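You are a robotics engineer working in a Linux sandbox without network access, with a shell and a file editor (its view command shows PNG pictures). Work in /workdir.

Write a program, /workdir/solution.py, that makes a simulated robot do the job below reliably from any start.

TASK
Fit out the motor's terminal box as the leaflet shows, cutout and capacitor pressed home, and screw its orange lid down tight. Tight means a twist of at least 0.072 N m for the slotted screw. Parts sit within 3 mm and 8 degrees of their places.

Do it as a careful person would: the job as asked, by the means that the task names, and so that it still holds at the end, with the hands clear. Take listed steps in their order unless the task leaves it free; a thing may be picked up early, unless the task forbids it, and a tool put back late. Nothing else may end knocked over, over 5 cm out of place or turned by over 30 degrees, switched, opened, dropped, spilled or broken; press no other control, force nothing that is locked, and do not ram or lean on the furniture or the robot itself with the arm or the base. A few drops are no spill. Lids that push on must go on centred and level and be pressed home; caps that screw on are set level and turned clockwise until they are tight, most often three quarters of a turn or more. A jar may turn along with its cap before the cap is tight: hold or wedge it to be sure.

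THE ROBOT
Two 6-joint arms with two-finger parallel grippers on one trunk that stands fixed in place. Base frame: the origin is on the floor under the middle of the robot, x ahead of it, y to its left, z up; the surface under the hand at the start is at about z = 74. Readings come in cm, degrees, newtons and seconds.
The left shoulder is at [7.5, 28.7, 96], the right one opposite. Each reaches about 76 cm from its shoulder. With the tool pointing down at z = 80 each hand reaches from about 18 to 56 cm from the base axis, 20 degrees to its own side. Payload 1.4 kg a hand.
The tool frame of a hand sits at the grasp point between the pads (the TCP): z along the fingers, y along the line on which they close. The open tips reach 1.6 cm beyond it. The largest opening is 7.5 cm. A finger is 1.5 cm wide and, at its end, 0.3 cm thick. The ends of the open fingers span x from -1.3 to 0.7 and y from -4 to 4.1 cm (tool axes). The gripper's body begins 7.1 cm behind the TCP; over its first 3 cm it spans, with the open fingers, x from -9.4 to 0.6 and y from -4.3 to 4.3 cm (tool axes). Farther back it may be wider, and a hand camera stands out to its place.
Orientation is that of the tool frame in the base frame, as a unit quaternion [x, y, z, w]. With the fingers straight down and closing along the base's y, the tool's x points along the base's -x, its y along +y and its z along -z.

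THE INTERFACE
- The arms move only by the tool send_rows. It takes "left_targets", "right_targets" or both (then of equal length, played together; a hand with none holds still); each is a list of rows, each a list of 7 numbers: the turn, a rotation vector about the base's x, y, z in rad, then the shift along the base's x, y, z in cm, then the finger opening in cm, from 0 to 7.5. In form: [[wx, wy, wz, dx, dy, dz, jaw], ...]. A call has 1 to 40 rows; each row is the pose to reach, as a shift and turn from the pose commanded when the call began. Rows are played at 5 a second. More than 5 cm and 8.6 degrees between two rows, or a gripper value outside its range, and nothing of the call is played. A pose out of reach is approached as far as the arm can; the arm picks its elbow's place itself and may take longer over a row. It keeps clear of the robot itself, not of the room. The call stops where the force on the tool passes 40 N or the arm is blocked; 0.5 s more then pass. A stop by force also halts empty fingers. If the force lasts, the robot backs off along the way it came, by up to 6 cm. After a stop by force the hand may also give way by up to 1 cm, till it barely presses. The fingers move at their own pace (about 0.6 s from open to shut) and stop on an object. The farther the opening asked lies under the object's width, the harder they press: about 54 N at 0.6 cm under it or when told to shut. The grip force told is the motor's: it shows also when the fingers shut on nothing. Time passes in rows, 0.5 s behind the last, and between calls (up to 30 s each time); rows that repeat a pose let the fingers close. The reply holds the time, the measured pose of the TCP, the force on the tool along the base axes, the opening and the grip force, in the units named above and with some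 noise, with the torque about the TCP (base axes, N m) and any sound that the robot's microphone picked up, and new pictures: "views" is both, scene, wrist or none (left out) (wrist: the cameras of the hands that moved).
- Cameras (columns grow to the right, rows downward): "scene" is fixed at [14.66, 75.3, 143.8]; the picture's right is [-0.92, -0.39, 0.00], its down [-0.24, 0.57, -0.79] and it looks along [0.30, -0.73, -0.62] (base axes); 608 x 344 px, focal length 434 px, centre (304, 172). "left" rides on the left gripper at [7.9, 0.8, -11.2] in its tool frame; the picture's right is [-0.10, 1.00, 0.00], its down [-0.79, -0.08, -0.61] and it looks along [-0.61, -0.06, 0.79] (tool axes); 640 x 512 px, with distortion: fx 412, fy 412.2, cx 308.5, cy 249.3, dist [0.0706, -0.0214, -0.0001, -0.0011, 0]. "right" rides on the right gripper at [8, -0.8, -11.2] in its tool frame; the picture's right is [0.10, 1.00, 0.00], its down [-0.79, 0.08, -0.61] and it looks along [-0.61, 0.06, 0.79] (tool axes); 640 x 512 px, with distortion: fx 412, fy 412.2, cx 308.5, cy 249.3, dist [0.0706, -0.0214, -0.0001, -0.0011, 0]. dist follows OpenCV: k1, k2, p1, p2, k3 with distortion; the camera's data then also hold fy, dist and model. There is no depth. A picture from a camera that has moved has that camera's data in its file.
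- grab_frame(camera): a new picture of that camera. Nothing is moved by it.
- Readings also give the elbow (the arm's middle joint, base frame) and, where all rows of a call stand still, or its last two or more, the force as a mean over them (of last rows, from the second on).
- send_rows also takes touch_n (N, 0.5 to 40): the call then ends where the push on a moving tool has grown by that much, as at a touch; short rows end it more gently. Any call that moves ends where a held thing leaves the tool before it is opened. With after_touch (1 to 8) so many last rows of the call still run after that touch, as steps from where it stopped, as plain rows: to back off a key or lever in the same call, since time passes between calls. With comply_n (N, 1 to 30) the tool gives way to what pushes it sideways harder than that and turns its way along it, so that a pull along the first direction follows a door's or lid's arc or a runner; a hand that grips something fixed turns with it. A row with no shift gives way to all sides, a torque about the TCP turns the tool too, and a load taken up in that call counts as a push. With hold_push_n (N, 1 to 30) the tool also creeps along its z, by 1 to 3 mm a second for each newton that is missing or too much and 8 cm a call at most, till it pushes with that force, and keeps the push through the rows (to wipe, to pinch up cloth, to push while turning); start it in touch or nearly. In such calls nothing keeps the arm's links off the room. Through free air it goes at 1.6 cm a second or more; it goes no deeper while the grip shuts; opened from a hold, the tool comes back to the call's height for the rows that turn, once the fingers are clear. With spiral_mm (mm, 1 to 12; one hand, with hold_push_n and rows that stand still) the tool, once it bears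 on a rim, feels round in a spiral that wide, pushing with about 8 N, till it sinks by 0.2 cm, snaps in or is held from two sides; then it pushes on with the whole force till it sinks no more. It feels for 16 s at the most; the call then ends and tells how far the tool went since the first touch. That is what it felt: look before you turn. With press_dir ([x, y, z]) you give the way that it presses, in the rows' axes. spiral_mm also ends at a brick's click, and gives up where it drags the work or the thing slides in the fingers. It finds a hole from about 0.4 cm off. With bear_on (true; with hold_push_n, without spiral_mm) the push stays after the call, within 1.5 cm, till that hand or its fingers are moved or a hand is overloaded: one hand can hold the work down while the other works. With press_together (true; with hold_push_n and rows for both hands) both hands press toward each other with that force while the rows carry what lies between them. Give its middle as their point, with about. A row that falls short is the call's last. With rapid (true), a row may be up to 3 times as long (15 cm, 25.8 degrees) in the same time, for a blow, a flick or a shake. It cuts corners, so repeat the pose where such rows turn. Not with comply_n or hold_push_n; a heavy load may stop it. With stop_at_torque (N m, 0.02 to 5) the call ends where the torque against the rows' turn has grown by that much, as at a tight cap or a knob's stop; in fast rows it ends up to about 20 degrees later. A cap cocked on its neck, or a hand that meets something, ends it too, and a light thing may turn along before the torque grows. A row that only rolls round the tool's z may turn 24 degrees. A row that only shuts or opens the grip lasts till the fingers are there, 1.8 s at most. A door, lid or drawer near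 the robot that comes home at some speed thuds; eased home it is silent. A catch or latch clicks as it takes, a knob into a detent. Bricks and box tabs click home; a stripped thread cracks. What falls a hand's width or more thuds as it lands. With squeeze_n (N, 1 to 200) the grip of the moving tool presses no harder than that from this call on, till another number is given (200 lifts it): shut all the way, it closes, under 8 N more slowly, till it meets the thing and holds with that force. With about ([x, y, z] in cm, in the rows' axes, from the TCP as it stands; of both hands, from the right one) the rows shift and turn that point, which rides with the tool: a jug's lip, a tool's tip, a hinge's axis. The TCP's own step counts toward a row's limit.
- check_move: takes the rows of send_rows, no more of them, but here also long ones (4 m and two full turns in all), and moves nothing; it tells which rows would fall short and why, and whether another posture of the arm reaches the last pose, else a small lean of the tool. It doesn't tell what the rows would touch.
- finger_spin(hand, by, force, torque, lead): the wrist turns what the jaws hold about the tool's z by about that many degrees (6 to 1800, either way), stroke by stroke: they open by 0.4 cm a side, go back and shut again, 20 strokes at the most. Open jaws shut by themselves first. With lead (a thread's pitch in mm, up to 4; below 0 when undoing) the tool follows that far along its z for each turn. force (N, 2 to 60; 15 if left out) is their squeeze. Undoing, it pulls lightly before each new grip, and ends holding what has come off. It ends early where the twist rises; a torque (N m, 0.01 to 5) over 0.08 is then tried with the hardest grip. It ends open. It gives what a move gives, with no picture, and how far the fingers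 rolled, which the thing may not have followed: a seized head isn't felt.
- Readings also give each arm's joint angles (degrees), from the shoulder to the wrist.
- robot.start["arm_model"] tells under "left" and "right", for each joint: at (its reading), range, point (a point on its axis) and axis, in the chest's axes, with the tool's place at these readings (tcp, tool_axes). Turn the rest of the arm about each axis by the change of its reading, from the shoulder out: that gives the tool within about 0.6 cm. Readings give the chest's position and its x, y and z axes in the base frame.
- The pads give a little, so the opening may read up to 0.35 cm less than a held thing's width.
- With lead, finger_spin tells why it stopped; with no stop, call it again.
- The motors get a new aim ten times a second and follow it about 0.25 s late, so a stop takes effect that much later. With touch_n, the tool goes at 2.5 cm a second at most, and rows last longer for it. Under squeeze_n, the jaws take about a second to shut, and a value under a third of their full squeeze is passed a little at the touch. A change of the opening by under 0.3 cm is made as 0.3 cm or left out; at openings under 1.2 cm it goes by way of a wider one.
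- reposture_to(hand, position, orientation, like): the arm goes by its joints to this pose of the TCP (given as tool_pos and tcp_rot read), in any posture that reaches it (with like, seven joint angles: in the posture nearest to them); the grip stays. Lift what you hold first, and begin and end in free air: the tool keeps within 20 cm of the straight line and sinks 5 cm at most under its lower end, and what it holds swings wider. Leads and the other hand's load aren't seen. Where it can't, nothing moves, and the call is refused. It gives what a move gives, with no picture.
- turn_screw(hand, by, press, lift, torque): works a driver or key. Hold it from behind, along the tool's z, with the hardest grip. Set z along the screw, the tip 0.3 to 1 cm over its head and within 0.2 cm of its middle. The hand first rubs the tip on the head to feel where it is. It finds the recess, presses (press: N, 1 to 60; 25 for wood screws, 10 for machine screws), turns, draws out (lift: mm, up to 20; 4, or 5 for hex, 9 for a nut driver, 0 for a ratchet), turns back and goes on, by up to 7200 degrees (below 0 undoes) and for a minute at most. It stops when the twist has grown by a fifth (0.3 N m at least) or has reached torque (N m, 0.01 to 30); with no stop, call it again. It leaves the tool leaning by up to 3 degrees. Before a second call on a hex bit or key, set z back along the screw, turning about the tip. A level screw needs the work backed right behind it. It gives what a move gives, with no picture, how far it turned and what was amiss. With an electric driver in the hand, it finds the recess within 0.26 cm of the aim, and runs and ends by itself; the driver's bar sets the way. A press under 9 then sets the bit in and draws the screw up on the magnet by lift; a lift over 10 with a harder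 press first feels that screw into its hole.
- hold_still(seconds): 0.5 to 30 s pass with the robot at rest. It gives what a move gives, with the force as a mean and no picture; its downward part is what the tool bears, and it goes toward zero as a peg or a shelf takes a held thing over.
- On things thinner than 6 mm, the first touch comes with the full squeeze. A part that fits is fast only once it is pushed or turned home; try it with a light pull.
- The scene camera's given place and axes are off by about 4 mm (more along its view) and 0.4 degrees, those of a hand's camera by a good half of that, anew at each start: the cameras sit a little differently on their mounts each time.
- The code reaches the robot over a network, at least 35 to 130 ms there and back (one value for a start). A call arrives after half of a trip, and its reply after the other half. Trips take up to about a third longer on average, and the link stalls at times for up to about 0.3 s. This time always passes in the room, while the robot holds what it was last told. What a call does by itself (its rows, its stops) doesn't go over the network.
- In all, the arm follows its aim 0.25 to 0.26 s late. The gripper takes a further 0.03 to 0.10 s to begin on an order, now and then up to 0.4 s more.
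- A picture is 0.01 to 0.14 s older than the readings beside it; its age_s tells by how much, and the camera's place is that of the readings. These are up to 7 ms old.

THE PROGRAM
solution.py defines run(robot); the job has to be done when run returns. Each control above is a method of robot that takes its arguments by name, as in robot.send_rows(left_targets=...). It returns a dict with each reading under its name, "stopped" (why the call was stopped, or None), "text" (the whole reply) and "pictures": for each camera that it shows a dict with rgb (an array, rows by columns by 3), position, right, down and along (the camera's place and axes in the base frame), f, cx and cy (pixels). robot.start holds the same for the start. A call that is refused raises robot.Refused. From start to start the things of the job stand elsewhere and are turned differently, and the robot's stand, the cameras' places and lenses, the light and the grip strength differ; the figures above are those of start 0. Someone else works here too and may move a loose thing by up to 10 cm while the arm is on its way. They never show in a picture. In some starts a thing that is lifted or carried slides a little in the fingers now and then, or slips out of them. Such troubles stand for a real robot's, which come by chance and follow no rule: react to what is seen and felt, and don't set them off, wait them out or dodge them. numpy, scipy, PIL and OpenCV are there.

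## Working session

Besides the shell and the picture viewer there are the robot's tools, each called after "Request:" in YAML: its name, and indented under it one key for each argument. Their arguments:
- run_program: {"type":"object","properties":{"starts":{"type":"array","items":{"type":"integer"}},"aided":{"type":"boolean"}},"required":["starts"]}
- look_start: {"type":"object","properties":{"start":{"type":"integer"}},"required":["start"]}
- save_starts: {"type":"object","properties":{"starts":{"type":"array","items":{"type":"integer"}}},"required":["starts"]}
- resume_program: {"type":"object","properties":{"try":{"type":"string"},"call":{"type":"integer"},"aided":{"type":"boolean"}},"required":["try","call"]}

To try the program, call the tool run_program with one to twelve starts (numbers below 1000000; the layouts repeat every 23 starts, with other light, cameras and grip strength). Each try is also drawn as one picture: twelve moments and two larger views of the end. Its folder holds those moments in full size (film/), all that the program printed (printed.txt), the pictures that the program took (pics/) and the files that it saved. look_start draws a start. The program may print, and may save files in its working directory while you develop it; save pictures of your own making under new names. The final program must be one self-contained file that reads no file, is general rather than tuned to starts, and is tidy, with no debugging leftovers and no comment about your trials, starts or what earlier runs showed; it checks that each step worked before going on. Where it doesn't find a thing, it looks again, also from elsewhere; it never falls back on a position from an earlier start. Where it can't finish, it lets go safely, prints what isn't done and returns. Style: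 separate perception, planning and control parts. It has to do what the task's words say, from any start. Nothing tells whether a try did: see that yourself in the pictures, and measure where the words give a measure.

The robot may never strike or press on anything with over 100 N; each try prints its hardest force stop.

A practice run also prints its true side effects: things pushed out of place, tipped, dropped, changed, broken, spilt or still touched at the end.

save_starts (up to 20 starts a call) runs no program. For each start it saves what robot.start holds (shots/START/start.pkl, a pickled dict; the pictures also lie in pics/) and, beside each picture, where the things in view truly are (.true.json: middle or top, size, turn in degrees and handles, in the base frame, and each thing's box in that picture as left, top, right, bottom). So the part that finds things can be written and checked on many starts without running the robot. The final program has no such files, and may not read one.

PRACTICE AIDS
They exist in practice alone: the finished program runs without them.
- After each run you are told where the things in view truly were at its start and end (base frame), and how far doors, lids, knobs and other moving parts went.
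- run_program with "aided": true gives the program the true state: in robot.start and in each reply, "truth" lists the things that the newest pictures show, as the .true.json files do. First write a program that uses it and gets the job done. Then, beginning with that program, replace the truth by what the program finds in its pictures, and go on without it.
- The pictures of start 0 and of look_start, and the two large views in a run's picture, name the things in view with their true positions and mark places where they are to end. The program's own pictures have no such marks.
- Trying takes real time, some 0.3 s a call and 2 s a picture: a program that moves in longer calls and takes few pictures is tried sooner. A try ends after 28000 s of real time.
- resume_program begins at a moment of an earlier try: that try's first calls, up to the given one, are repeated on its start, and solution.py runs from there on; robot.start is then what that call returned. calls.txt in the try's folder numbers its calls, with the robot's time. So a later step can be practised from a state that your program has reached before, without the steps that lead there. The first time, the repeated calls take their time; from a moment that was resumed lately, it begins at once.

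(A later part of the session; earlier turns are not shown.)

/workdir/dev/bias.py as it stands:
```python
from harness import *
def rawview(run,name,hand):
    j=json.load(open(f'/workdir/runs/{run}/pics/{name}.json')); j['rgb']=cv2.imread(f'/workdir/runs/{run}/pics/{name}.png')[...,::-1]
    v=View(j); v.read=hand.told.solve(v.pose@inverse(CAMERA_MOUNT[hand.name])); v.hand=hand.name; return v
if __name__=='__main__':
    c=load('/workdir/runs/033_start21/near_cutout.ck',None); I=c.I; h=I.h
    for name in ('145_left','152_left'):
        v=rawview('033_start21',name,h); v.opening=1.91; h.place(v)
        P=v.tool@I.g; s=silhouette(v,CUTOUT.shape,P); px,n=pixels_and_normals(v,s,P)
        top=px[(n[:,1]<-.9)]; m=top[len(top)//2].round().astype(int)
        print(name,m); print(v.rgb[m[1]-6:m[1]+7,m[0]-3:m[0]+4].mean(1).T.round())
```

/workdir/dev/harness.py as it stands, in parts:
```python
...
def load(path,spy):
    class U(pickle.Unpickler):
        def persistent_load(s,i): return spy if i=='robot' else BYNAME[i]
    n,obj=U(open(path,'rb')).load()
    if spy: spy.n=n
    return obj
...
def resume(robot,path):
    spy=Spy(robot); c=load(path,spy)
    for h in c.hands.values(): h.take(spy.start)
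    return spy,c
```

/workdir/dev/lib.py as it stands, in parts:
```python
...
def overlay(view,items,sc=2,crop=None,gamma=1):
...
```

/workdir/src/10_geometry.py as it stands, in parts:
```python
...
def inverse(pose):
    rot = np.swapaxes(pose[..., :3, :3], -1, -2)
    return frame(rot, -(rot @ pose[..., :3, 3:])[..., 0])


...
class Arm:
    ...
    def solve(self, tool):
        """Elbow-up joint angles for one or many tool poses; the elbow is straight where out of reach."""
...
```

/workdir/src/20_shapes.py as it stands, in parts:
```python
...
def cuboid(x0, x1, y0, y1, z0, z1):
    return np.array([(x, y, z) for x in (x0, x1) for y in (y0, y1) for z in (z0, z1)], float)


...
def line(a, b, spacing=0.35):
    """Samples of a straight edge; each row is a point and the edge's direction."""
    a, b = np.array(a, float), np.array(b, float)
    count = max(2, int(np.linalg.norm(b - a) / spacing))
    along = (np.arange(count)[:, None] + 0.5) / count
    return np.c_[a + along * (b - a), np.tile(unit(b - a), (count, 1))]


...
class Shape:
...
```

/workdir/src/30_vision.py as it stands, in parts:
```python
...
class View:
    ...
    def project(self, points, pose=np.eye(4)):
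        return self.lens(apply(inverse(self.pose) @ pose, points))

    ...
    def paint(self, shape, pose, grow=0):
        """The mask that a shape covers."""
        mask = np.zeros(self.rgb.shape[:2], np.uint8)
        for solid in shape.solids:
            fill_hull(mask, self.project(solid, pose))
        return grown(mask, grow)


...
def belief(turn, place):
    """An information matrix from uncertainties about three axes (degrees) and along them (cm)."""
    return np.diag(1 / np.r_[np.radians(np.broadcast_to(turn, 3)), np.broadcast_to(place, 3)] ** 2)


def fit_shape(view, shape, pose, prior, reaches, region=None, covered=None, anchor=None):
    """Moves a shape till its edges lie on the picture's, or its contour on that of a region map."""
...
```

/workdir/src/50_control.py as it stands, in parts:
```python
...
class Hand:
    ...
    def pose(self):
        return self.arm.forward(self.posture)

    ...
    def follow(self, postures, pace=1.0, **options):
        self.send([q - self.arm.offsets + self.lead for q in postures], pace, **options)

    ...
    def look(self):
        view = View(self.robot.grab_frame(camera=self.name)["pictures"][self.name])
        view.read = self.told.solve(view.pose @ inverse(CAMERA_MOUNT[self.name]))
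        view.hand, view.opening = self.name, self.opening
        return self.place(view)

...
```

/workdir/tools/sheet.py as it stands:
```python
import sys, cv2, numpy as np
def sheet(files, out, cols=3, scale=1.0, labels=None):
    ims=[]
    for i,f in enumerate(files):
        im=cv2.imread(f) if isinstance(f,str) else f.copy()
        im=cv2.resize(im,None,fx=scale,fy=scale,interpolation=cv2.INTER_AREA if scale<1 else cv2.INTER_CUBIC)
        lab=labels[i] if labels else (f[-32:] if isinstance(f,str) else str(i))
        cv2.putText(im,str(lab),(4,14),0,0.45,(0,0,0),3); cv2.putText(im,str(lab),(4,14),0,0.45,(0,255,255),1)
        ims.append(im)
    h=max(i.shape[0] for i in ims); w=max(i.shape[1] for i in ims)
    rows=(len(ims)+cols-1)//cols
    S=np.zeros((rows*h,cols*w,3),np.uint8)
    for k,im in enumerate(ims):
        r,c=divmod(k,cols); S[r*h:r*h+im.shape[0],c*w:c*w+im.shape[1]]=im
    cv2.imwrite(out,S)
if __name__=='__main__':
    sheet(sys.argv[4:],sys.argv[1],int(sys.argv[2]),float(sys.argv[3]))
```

Request:
resume_program:
  try: "033_start21"
  call: 123
  aided: true

```text
start 21: the program ran to its end; ended at 325 s after 38 calls; force stops 0; side effects: tb cutout is still touched; picture: runs/036_start21/film.png
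truly, at the start (base frame, cm): terminal block middle [35.3, -4.7, 74.7], turned 57.0 degrees; cable grommet middle [60.9, -0.5, 74.9], turned -66.0 degrees; hooded box lid middle [53.5, -24.4, 75.7], turned 87.0 degrees; thermal cutout middle [44.0, 25.9, 74.9], turned -80.0 degrees; run capacitor middle [36.7, 2.8, 75.5], turned -24.0 degrees; slotted screw middle [50.6, 20.2, 74.3], turned 167.0 degrees; slotted screw middle [48.7, -13.8, 74.4], turned 91.0 degrees; slotted screw middle [35.9, -10.8, 74.3], turned 177.0 degrees; slotted screw middle [52.6, -9.1, 74.4], turned 43.0 degrees; blue wound pole middle [40.1, -40.0, 76.8], turned 0.0 degrees; open pump motor middle [50.5, 4.1, 81.3], turned -90.0 degrees; blue wound pole middle [47.1, -40.0, 76.8], turned 0.0 degrees; cross screwdriver middle [57.7, -40.5, 84.8], turned -107.0 degrees; yellow wound pole middle [40.1, -47.0, 76.8], turned 0.0 degrees; yellow wound pole middle [47.1, -47.0, 76.8], turned 0.0 degrees; red wound pole middle [40.1, -54.0, 76.8], turned 0.0 degrees
truly, at the end (base frame, cm): terminal block middle [47.5, 7.1, 87.1], turned 90.0 degrees; cable grommet middle [60.9, -0.5, 74.9], turned -66.0 degrees; hooded box lid middle [53.5, -24.4, 75.7], turned 87.0 degrees; thermal cutout middle [47.5, 2.3, 87.5], turned -91.0 degrees; run capacitor middle [36.7, 2.8, 75.5], turned -24.0 degrees; slotted screw middle [50.6, 20.2, 74.3], turned 167.0 degrees; slotted screw middle [48.7, -13.8, 74.4], turned 91.0 degrees; slotted screw middle [35.9, -10.8, 74.3], turned 177.0 degrees; slotted screw middle [52.6, -9.1, 74.4], turned 43.0 degrees; open pump motor middle [50.5, 4.1, 81.3], turned -90.0 degrees; flat screwdriver middle [60.0, 28.2, 85.3], turned -86.0 degrees; leaflet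 middle [80.0, 2.8, 87.3], turned -106.0 degrees; yellow wound pole middle [40.1, -47.0, 76.8], turned 0.0 degrees; blue wound pole middle [40.1, -40.0, 76.8], turned 0.0 degrees; red wound pole middle [40.1, -54.0, 76.8], turned 0.0 degrees; yellow wound pole middle [47.1, -47.0, 76.8], turned 0.0 degrees
   see 0.88 [ 0.14  0.4   0.15  0.   -0.12  1.15] slip [ 0.08 -0.37  0.09  0.03 -0.   -0.03] [([-3.0, -2.8, 0.0], 1, 0.0)]
   see 0.86 [ 0.04  0.2  -0.01  0.2   0.19  0.82] slip [ 0.2  -0.32  0.35  0.02  0.   -0.01] [([-2.8, -2.5, -0.3], 0, 0.0)]
  [133 t=273.6] the left tool went since the first touch: [0.16, -0.08, 0.0]
spiral [-0.4 -1.4 -0.6] [ 0.55 -0.18  0.31] [-1.4  1.5 11.1] 18.0
   see 0.83 [-0.52 -1.37 -0.49  0.53  0.01  0.57] slip [ 0.13 -0.29  0.45  0.01 -0.   -0.01] [([-2.5, -2.7, -0.5], 1, 0.0)]
[]
up [ 0.3 -0.3 -0.4] [ 0.8  -0.36  0.63]
   see 0.89 [-0.13  0.29  0.23 -0.1   0.01  1.02] slip [-0.19 -0.22  0.26  0.03 -0.01 -0.02] [([-3.1, -2.7, -0.1], 0, 0.0)]
   see 0.87 [ 0.13 -0.03  0.04 -0.02 -0.24  0.86] slip [-0.11 -0.09  0.23  0.01 -0.01 -0.01] [([-3.1, -3.0, -0.2], 0, 0.0)]
  [146 t=300.6] the left tool went since the first touch: [0.2, -0.05, 0.01]
spiral [-0.7 -0.  -0.8] [ 0.38 -0.33  0.27] [-4.8  3.  10.5] 17.7
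   see 0.86 [-0.78  0.08 -0.83  0.23 -0.35  0.56] slip [ 0.1   0.03  0.57 -0.02  0.01  0.02] [([-2.8, -3.1, -0.5], 1, -1.0)]
[]
up [-0.3  0.2 -0.4] [ 0.9  -0.63  0.63]
   see 0.89 [ 0.1   0.18  0.16 -0.08 -0.03  0.96] slip [-0.03 -0.02  0.46  0.01 -0.    0.  ] [([-3.1, -2.7, -0.1], 0, 0.0)]
   see 0.89 [-0.12 -0.23 -0.11 -0.25  0.08  1.2 ] slip [-0.13 -0.13  0.21  0.01 -0.01 -0.  ] [([-3.3, -2.6, 0.1], 0, 0.0)]
  [159 t=322.6] the left tool went since the first touch: [0.3, -0.06, -0.54] | heard: snap | stopped in row 2 (left hand): it sank and bears again, or is held from two sides; the commanded pose is now the measured one
spiral [-0.4  0.1 -0.9] [ 0.12  0.04 -0.  ] [ 0.4 -1.3 -0.3] 12.6
   see 0.86 [-0.48  0.26 -1.01  0.05 -0.    0.01] slip [ 0.1   1.19  0.7  -0.41  0.01  0.36] [([-3.0, -2.7, -1.1], 0, -1.0)]
['stopped in row 2 (left hand): it sank and bears again, or is held from two sides; the commanded pose is now the measured one']
up [ 1.   2.1 -0.8] [0.13 0.09 0.23]
```

```bash
cd /workdir; cat > tmp/t.py <<'E'
import sys; sys.path.insert(0,'dev')
from bias import *
from sheet import sheet
V=pickle.load(open('tmp/boxviews.pkl','rb')); p,poses=pickle.load(open('tmp/boxp.pkl','rb'))
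eyes=np.array([(inverse(P)@v[0].pose)[:3,3] for v,P in zip(V,poses)]); d=np.linalg.norm(eyes,axis=1)
o=np.argsort(-np.abs(eyes[:,1])/d+d/100)[:4]; ims=[]
for k in o:
    v=V[k][0]; print(eyes[k]); E=[]
    for s in (-1,1):
        for y in (-1.8,-1,1,1.8):
            E+=[line((.8+s*1.47,y,-1.9),(.8+s*1.47,y,-.45),.15),line((.8+s*1.47,y,-.45),(.8+s*1.82,y,.15),.15)]
    S=Shape([cuboid(0,.01,0,.01,-9,-8.9)],E)
    ims.append(overlay(v,[(S,poses[k])],6,(*v.project(np.array([[.8,0,-.8]]),poses[k])[0],110,100),.8))
sheet(ims,'tmp/a.png',2,1)
E
python tmp/t.py
```

```text
[ -1.38 -19.15  23.61]
[-0.04 19.65 24.1 ]
[  6.45 -20.53  23.75]
[ -7.1  -16.74  21.81]
```

View /workdir/tmp/a.png

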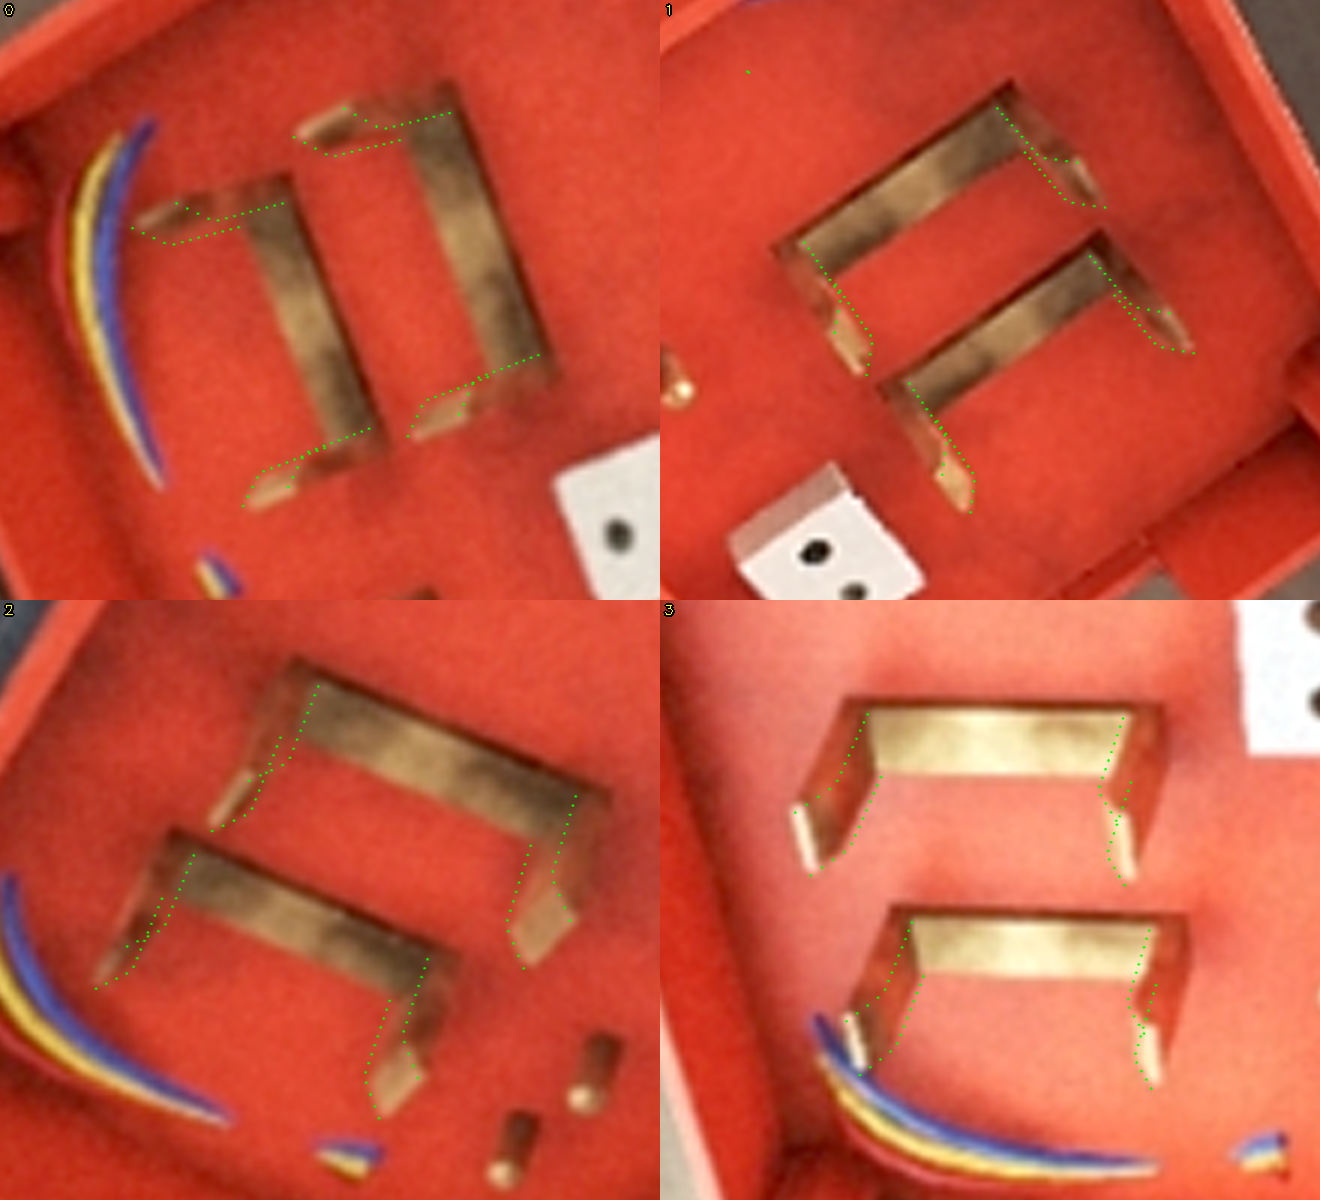

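```bash
cd /workdir; cat > dev/exp15.py <<'E'
from exp14 import *
def see2(I):
    v=I.h.look(); cov=v.paint(I.part.shape,v.tool@I.g,6)
    for p,q in I.c.placed: cov|=v.paint(p.shape,I.box@q,4)
    b=fit_shape(v,BOX,I.box,belief(1,.5),(20,12,8,5,3,2,2),covered=cov)
    return (inverse(b.pose@I.seat)@v.tool@I.g)[:3,3]
def run(robot):
    try:
        spy,c=resume(robot,'/workdir/runs/033_start21/near_cutout.ck'); I=c.I; h=I.h; I.spy=spy; h.lead*=0
        q=h.arm.solve(I.at(1.3)); up=h.arm.solve(I.at(2.3))-q; print(np.degrees(up))
        side=np.where(np.abs(up)>np.radians(.8),up,np.sign(up)*np.radians(.8))
        for name,d,n in (('straight',up,4),('sided',side,4),('sidedslow',side,12)):
            out=[]
            for k in range(6):
                h.follow([q+d]*2+[q+d*(1-(j+1)/n) for j in range(n)]+[q]); out.append(np.r_[I.now()[1],see2(I),np.degrees(h.posture-q)])
            out=np.array(out); print(name); print(out[:,3:]); print('sd',out.std(0))
    except Exception: traceback.print_exc()
E
```

```text
(no output)
```

Request:
resume_program:
  try: "033_start21"
  call: 123

```text
start 21: the program ran to its end; ended at 299 s after 36 calls; force stops 0; side effects: tb cutout is still touched; picture: runs/037_start21/film.png
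truly, at the start (base frame, cm): terminal block middle [35.3, -4.7, 74.7], turned 57.0 degrees; cable grommet middle [60.9, -0.5, 74.9], turned -66.0 degrees; hooded box lid middle [53.5, -24.4, 75.7], turned 87.0 degrees; thermal cutout middle [44.0, 25.9, 74.9], turned -80.0 degrees; run capacitor middle [36.7, 2.8, 75.5], turned -24.0 degrees; slotted screw middle [50.6, 20.2, 74.3], turned 167.0 degrees; slotted screw middle [48.7, -13.8, 74.4], turned 91.0 degrees; slotted screw middle [35.9, -10.8, 74.3], turned 177.0 degrees; slotted screw middle [52.6, -9.1, 74.4], turned 43.0 degrees; blue wound pole middle [40.1, -40.0, 76.8], turned 0.0 degrees; open pump motor middle [50.5, 4.1, 81.3], turned -90.0 degrees; blue wound pole middle [47.1, -40.0, 76.8], turned 0.0 degrees; cross screwdriver middle [57.7, -40.5, 84.8], turned -107.0 degrees; yellow wound pole middle [40.1, -47.0, 76.8], turned 0.0 degrees; yellow wound pole middle [47.1, -47.0, 76.8], turned 0.0 degrees; red wound pole middle [40.1, -54.0, 76.8], turned 0.0 degrees
truly, at the end (base frame, cm): terminal block middle [47.5, 7.1, 87.1], turned 90.0 degrees; cable grommet middle [60.9, -0.5, 74.9], turned -66.0 degrees; hooded box lid middle [53.5, -24.4, 75.7], turned 87.0 degrees; thermal cutout middle [47.3, 2.5, 88.8], turned -89.0 degrees; run capacitor middle [36.7, 2.8, 75.5], turned -24.0 degrees; slotted screw middle [50.6, 20.2, 74.3], turned 167.0 degrees; slotted screw middle [48.7, -13.8, 74.4], turned 91.0 degrees; slotted screw middle [35.9, -10.8, 74.3], turned 177.0 degrees; slotted screw middle [52.6, -9.1, 74.4], turned 43.0 degrees; open pump motor middle [50.5, 4.1, 81.3], turned -90.0 degrees; flat screwdriver middle [60.0, 28.2, 85.3], turned -86.0 degrees; leaflet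 middle [80.0, 2.8, 87.3], turned -106.0 degrees; yellow wound pole middle [40.1, -47.0, 76.8], turned 0.0 degrees; blue wound pole middle [40.1, -40.0, 76.8], turned 0.0 degrees; red wound pole middle [40.1, -54.0, 76.8], turned 0.0 degrees; yellow wound pole middle [47.1, -47.0, 76.8], turned 0.0 degrees
[ 0.    0.15 -2.53  2.38 -0.   -0.  ]
straight
[[ 0.04 -0.03  1.26 -0.07  0.17 -0.22  0.28  0.13 -0.08]
 [ 0.03 -0.03  1.29 -0.05  0.16 -0.27  0.34  0.13 -0.06]
 [ 0.02 -0.02  1.13 -0.05  0.13  0.08  0.01  0.13 -0.05]
 [ 0.13 -0.1   1.46 -0.05  0.22 -0.72  0.5   0.12 -0.09]
 [ 0.02 -0.03  1.12 -0.03  0.24 -0.07  0.14  0.13 -0.06]
 [ 0.06 -0.06  1.27 -0.04  0.23 -0.39  0.34  0.11 -0.09]]
sd [0.03 0.03 0.11 0.04 0.03 0.11 0.01 0.04 0.25 0.16 0.01 0.01]
sided
[[ 0.22  0.15  1.16  0.27  0.52 -0.63  0.41 -0.28 -0.06]
 [ 0.18  0.17  1.15  0.26  0.74 -1.04  0.88 -0.3  -0.15]
 [ 0.23  0.11  1.16  0.24  0.83 -1.2   0.82 -0.31 -0.28]
 [ 0.16  0.14  0.99  0.19  0.62 -0.44  0.3  -0.21  0.05]
 [ 0.14  0.12  1.03  0.18  0.93 -1.12  0.89 -0.28 -0.08]
 [ 0.07  0.16  0.81  0.14  0.43  0.25 -0.13 -0.19  0.03]]
sd [0.05 0.02 0.12 0.05 0.02 0.13 0.05 0.17 0.5  0.37 0.04 0.11]
sidedslow
[[ 0.13  0.09  1.16  0.18  0.53 -0.81  0.71 -0.28 -0.2 ]
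 [ 0.12  0.1   0.95  0.16  0.72 -0.63  0.5  -0.27  0.02]
 [ 0.1   0.17  1.04  0.25  0.31 -0.04  0.1  -0.29 -0.29]
 [ 0.05  0.17  0.95  0.18  0.17  0.38 -0.11 -0.28  0.15]
 [ 0.18  0.05  1.19  0.17  0.62 -0.91  0.62 -0.37 -0.06]
 [ 0.12  0.16  0.98  0.11  0.62 -0.44  0.4  -0.06 -0.08]]
sd [0.04 0.05 0.1  0.04 0.05 0.1  0.04 0.19 0.45 0.29 0.1  0.14]
```

```bash
cd /workdir; cat dev/exp4.py | cut -c1-240 | tail -32; cat dev/exp6.py | cut -c1-260
```

```text
from exp3 import *
def goview(w,h,target,dist,steep=50,skip=None,aim=(0,-.27)):
    Q,c=viewpoints(space(w,h,skip),np.array(target,float),dist,7.5,rng,steep,aim)
    j=np.argmin(c+.02*np.linalg.norm((Q-h.posture)*JOINT_REACH,axis=1)); travel(w,h,Q[j],None,skip); return h.look()
def hold(h,n=2): h.send([h.command]*n)
def run(robot):
    spy=Spy(robot)
    try:
        w=load('/workdir/runs/014_start4/cal.ck',spy)
        i=[k for k,(p,q) in enumerate(w.loose) if p is LID][0]; pose=w.loose[i][1]; pose[2,3]=74.4
        sp=[space(w,h,i) for h in w.hands.values()]
        mv=plan_moves(LID,Station(pose,2,2.5),[Station(w.box@g,.5,2) for g in LID.seats],lambda:[],sp)[0]; h=w.hands[mv.hand]
        v=goview(w,h,pose[:3,3],(25,30),30,i); f=refit(v,LID,pose,60); print('far',f.share,tw(inverse(pose)@f.pose)); save_overlay('far',v,[(LID.shape,f.pose)])
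        w.loose[i]=(LID,LID.resting(0,f.pose[:3,3],heading(f.pose[:3,0])))
        h,g=pick(w,spy,i,mv); goal=mv.target.pose; T=goal@inverse(g)
        away=-unit(T[:3,0]*(1,1,0))
        travel(w,h,h.arm.solve(frame(pos=5*away+3*Z)@T),carried_balls(LID,g),i)
        v=h.look(); g,fl=inhand(v,LID,g); cov=v.paint(LID.shape,fl.pose,3)
        f=fit_shape(v,BOX,w.box,belief(1,.5),(10,6,4,3,2),covered=cov); print('box',f.share,f.count,tw(inverse(w.box)@f.pose),'lid',fl.share,g[:3,3])
        save_overlay(f'{spy.n}_box',v,[(BOX,f.pose),(LID.shape,fl.pose)])
        goal=f.pose@inverse(w.box)@goal; T=goal@inverse(g)
        h.reach(shift(z=1.5)@T); h.settle(shift(z=.8)@T,(.05,.05,.2),5); print((h.pose-T)[:3,3])
        h.reach(shift(z=-.5)@T); print('down',tw(inverse(goal)@h.pose@g),h.force)
        h.set_jaw(6.5); h.reach(shift(z=4)@h.pose); v=h.look(); print(spy.true('lid'),spy.true('motor'))
        fl=fit_shape(v,LID.shape,goal,belief(1,.5),(8,5,3,2)); print('lid after',fl.share,tw(inverse(goal)@fl.pose)); save_overlay(f'{spy.n}_lid',v,[(LID.shape,fl.pose)])
        w.loose[i]=(LID,w.box); out=[]; h.jaw=7.5
        snap(w,spy,h,apply(w.box,HOLES)[0],(14,16),'h0',want=[-Z],out=out); snap(w,spy,h,apply(w.box,HOLES)[1],(14,16),'h1',want=[-Z],out=out)
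        for k,(n,v,t) in enumerate(out): save_overlay(n,v,[],apply(w.box,HOLES)[k],100,6)
        travel(w,h,PARK[h.name]); dump(w,spy,'lid')
    except Exception: traceback.print_exc()
    spy.save()
from exp5 import *
def seen(spy,w): return [(t['centre'],t['tilt'],t['yaw']) for t in spy.true('slotted') if t['centre'][2]>80]
def run(robot):
    spy=Spy(robot)
    try:
        w=load('/workdir/runs/020_start4/held.ck',spy); i,k,mv,g=w.now; h=w.hands[mv.hand]
        rot=mv.target.pose[:3,:3]; lid=w.box.copy()
        def at(z): return frame(rot,apply(lid,[HOLES[k]+(0,0,LID_PLATE+SHANK_LENGTH+z)])[0])@inverse(g)
        def tip(): return apply(inverse(lid)@h.pose@g,[(0,0,-SHANK_LENGTH)])[0]-HOLES[k]-(0,0,LID_PLATE)
        def see(name):
            nonlocal lid,g
            v=h.look(); g,fs=inhand(v,SCREW,g); f=fit_shape(v,LID.shape,lid,belief(1,.5),(10,6,4,3,2),covered=v.paint(SCREW.shape,fs.pose,3))
            print(name,'lid',round(f.share,2),tw(inverse(lid)@f.pose),'screw',round(fs.share,2),g[:3,3],'tip',end=' '); lid=f.pose; print(tip(),h.force,seen(spy,w))
            save_overlay(f'{spy.n}_{name}',v,[(LID.shape,lid),(SCREW.shape,fs.pose)],fs.pose[:3,3],160,3)
        travel(w,h,h.arm.solve(at(1.5)),carried_balls(SCREW,g),i); see('above')
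        h.settle(at(.35),(.04,.04,.15),6); see('near')
        for n in range(4):
            h.settle(at(.3),(.04,.04,.15),4); print('  aim',tip())
            h.reach(at(-.9),.15); hold(h,1); print('  down',tip(),h.force); see('down')
            if tip()[2]<-.3: break
        w.now=(i,k,mv,g,lid); dump(w,spy,'in')
        h.set_jaw(1.8); hold(h,2); v=h.look(); print(seen(spy,w)); save_overlay(f'{spy.n}_open',v,[],apply(lid,HOLES)[k],160,3)
        h.reach(shift(z=2.5)@h.pose); v=h.look(); print(seen(spy,w)); save_overlay(f'{spy.n}_off',v,[],apply(lid,HOLES)[k],160,3); dump(w,spy,'off')
    except Exception: traceback.print_exc()
    spy.save()
```

```bash
cd /workdir; cat dev/exp5.py | cut -c1-260; cat dev/exp10.py | cut -c1-260; sed -n 1,30p dev/exp8.py | cut -c1-260
```

```text
from exp4 import *
def lean(P): return int(np.degrees(np.arccos(-P[2,2]))*(1 if P[2,0]>0 else -1))
def screw_options(w,only=None):
    out=[]
    for i,(p,pose) in enumerate(w.loose):
        if p is not SCREW or (only is not None and i not in only): continue
        sp=[space(w,h,i) for h in w.hands.values()]
        for k in range(4):
            mv=plan_moves(SCREW,Station(pose,1.2,2.5,-.05),[Station(w.box@frame(pos=HOLES[k]+(0,0,1.0))@g,.5,2,0) for g in SCREW.seats],lambda:[],sp)
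            if mv: out.append((mv[0].cost,i,k,mv[0])); print(i,k,mv[0].hand,round(mv[0].cost,1),lean(pose@mv[0].tool),lean(mv[0].target.pose@mv[0].tool),end=' | ')
    return sorted(out,key=lambda o:o[0])
def run(robot):
    spy=Spy(robot)
    try:
        w=load('/workdir/runs/017_start4/lid.ck',spy); h=w.hands['right']
        for i,(p,pose) in enumerate(w.loose):
            if p is not SCREW: continue
            v=goview(w,h,pose[:3,3],(16,24),40,i); f=refit(v,SCREW,pose,2,range(0,360,15)); save_overlay(f'far{i}',v,[(SCREW.shape,f.pose)],f.pose[:3,3],120,5)
            w.loose[i]=(SCREW,SCREW.resting(0,f.pose[:3,3],heading(f.pose[:3,2]))); print(heading(f.pose[:3,2]),heading(pose[:3,2]))
        c,i,k,mv=screw_options(w)[0]
        h,g=pick(w,spy,i,mv); w.now=(i,k,mv,g); dump(w,spy,'held')
    except Exception: traceback.print_exc()
    spy.save()
from exp9 import *
HEAD=Shape([SCREW.shape.solids[0]],[],.07)
def run(robot):
    spy=Spy(robot)
    try:
        w=load('/workdir/runs/022_start4/turn.ck',spy); i,k,lid,tilt,lo,hi=w.now; h=w.hands['right']
        h.take(spy.start); spy.n=233; h.command=h.read.copy(); h.lead=np.zeros(6); h.jaw=1.8
        hole=apply(lid,[HOLES[k]+(0,0,LID_PLATE)])[0]
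        def at(yaw,z=0): return frame(rz(yaw),hole+(0,0,z))@pinch(tilt)
        def tq(): hold(h,4); return np.array(h.reply['right_wrist_torque'])
        h.set_jaw(1.8); h.reach(at(lo,.4))
        for n,(sq,lim) in enumerate(((0,.03),(0,.06),(15,.15),(15,.08),(200,.3),(200,.2),(200,.14),(200,.1),(200,.07))):
            h.settle(at(75,.4),(.06,.06,.2),4); v=h.look()
            f=fit_shape(v,LID.shape,lid,belief(1,.5),(6,4,3,2)); hole=apply(f.pose,[HOLES[k]+(0,0,LID_PLATE)])[0]
            fh=fit_shape(v,HEAD,frame(f.pose[:3,:3],hole),belief(.1,(.1,.1,.1)),(5,3,2,2))
            if n<0: print('lid',tw(inverse(lid)@f.pose),'head',fh.share,fh.pose[:3,3]-hole); save_overlay('a',v,[(LID.shape,f.pose),(HEAD,fh.pose)],hole,120,5)
            h.settle(at(75,.25),(.06,.06,.2),4); h.reach(at(75,-.35)); e=(h.pose-at(75))[:3,3]; h.set_jaw(0 if sq else 1.8,sq or 200); t0=tq(); o=h.opening; gf=h.reply['right_gripper_force']
            try: h.follow(h.arm.solve(np.array([at(y,-.35) for y in np.linspace(75,50,13)[1:]])),stop_at_torque=lim)
            except Trouble as x: pass
            print('  now',h.reply['right_wrist_torque'],heading(-h.pose[:3,0]).round(1))
            t1=tq(); e1=(h.pose-at(55))[:3,3]; a=heading(-h.pose[:3,0]); o1=h.opening; v=h.look(); save_overlay(f'b{n}',v,[],hole,120,5)
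            h.set_jaw(1.8); t2=tq(); print(sq,lim,o,o1,gf,e,e1,round(a-heading(-h.pose[:3,0]),1),'tq',t0,t1,t2,seen(spy,w)); h.reach(at(55,.4))
    except Exception: traceback.print_exc()
    spy.save()
from exp7 import *
def run(robot):
    spy=Spy(robot)
    try:
        w=load('/workdir/runs/021_start4/off.ck',spy); i,k,mv,g,lid=w.now; h=w.hands['right']; sp=space(w,h,i); best=[]
        for tilt in range(-45,46,5):
            y,c,q=ranges(sp,apply(lid,[HOLES[k]+(0,0,LID_PLATE)])[0],tilt); n,s=longest(np.isfinite(c)); best.append((n,tilt,s))
        print([(5*n-5,t) for n,t,s in best]); n,tilt,s=max(best); lo,hi=5*s,5*(s+n-1); print(lo,hi,tilt)
        def at(yaw,z=0): return frame(rz(yaw),apply(lid,[HOLES[k]+(0,0,LID_PLATE+z)])[0])@pinch(tilt)
        def err(yaw): return (h.pose-at(yaw))[:3,3]
        h.jaw=2.0; h.lead*=0; travel(w,h,h.arm.solve(at(hi,1.5)),None,i)
        v=h.look(); f=fit_shape(v,LID.shape,lid,belief(1,.5),(10,6,4,3,2)); print(f.share,tw(inverse(lid)@f.pose)); lid=f.pose; save_overlay('a0',v,[(LID.shape,lid)])
        h.settle(at(hi,.5),(.1,.1,.15)); h.reach(at(hi,.15))
        for n in range(10):
            h.set_jaw(0,20); e=err(hi); o=h.opening
            h.follow(h.arm.solve(np.array([at(y,.15) for y in np.linspace(hi,lo,9)[1:]]))); hold(h,1); e2=err(lo); tq=h.reply['right_wrist_torque']
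            if n in(0,9): save_overlay(f'b{n}',h.look(),[(LID.shape,lid)],at(lo)[:3,3],160,3)
            h.set_jaw(1.7)
            h.follow(h.arm.solve(np.array([at(y,.15) for y in np.linspace(lo,hi,9)[1:]]))); v=h.look()
            if n in(0,9): save_overlay(f'c{n}',v,[(LID.shape,lid)],at(lo)[:3,3],160,3)
            print(n,spy.t,o,e,e2,tq,seen(spy,w))
        w.now=(i,k,lid,tilt,lo,hi); dump(w,spy,'turn')
    except Exception: traceback.print_exc()
    spy.save()
```

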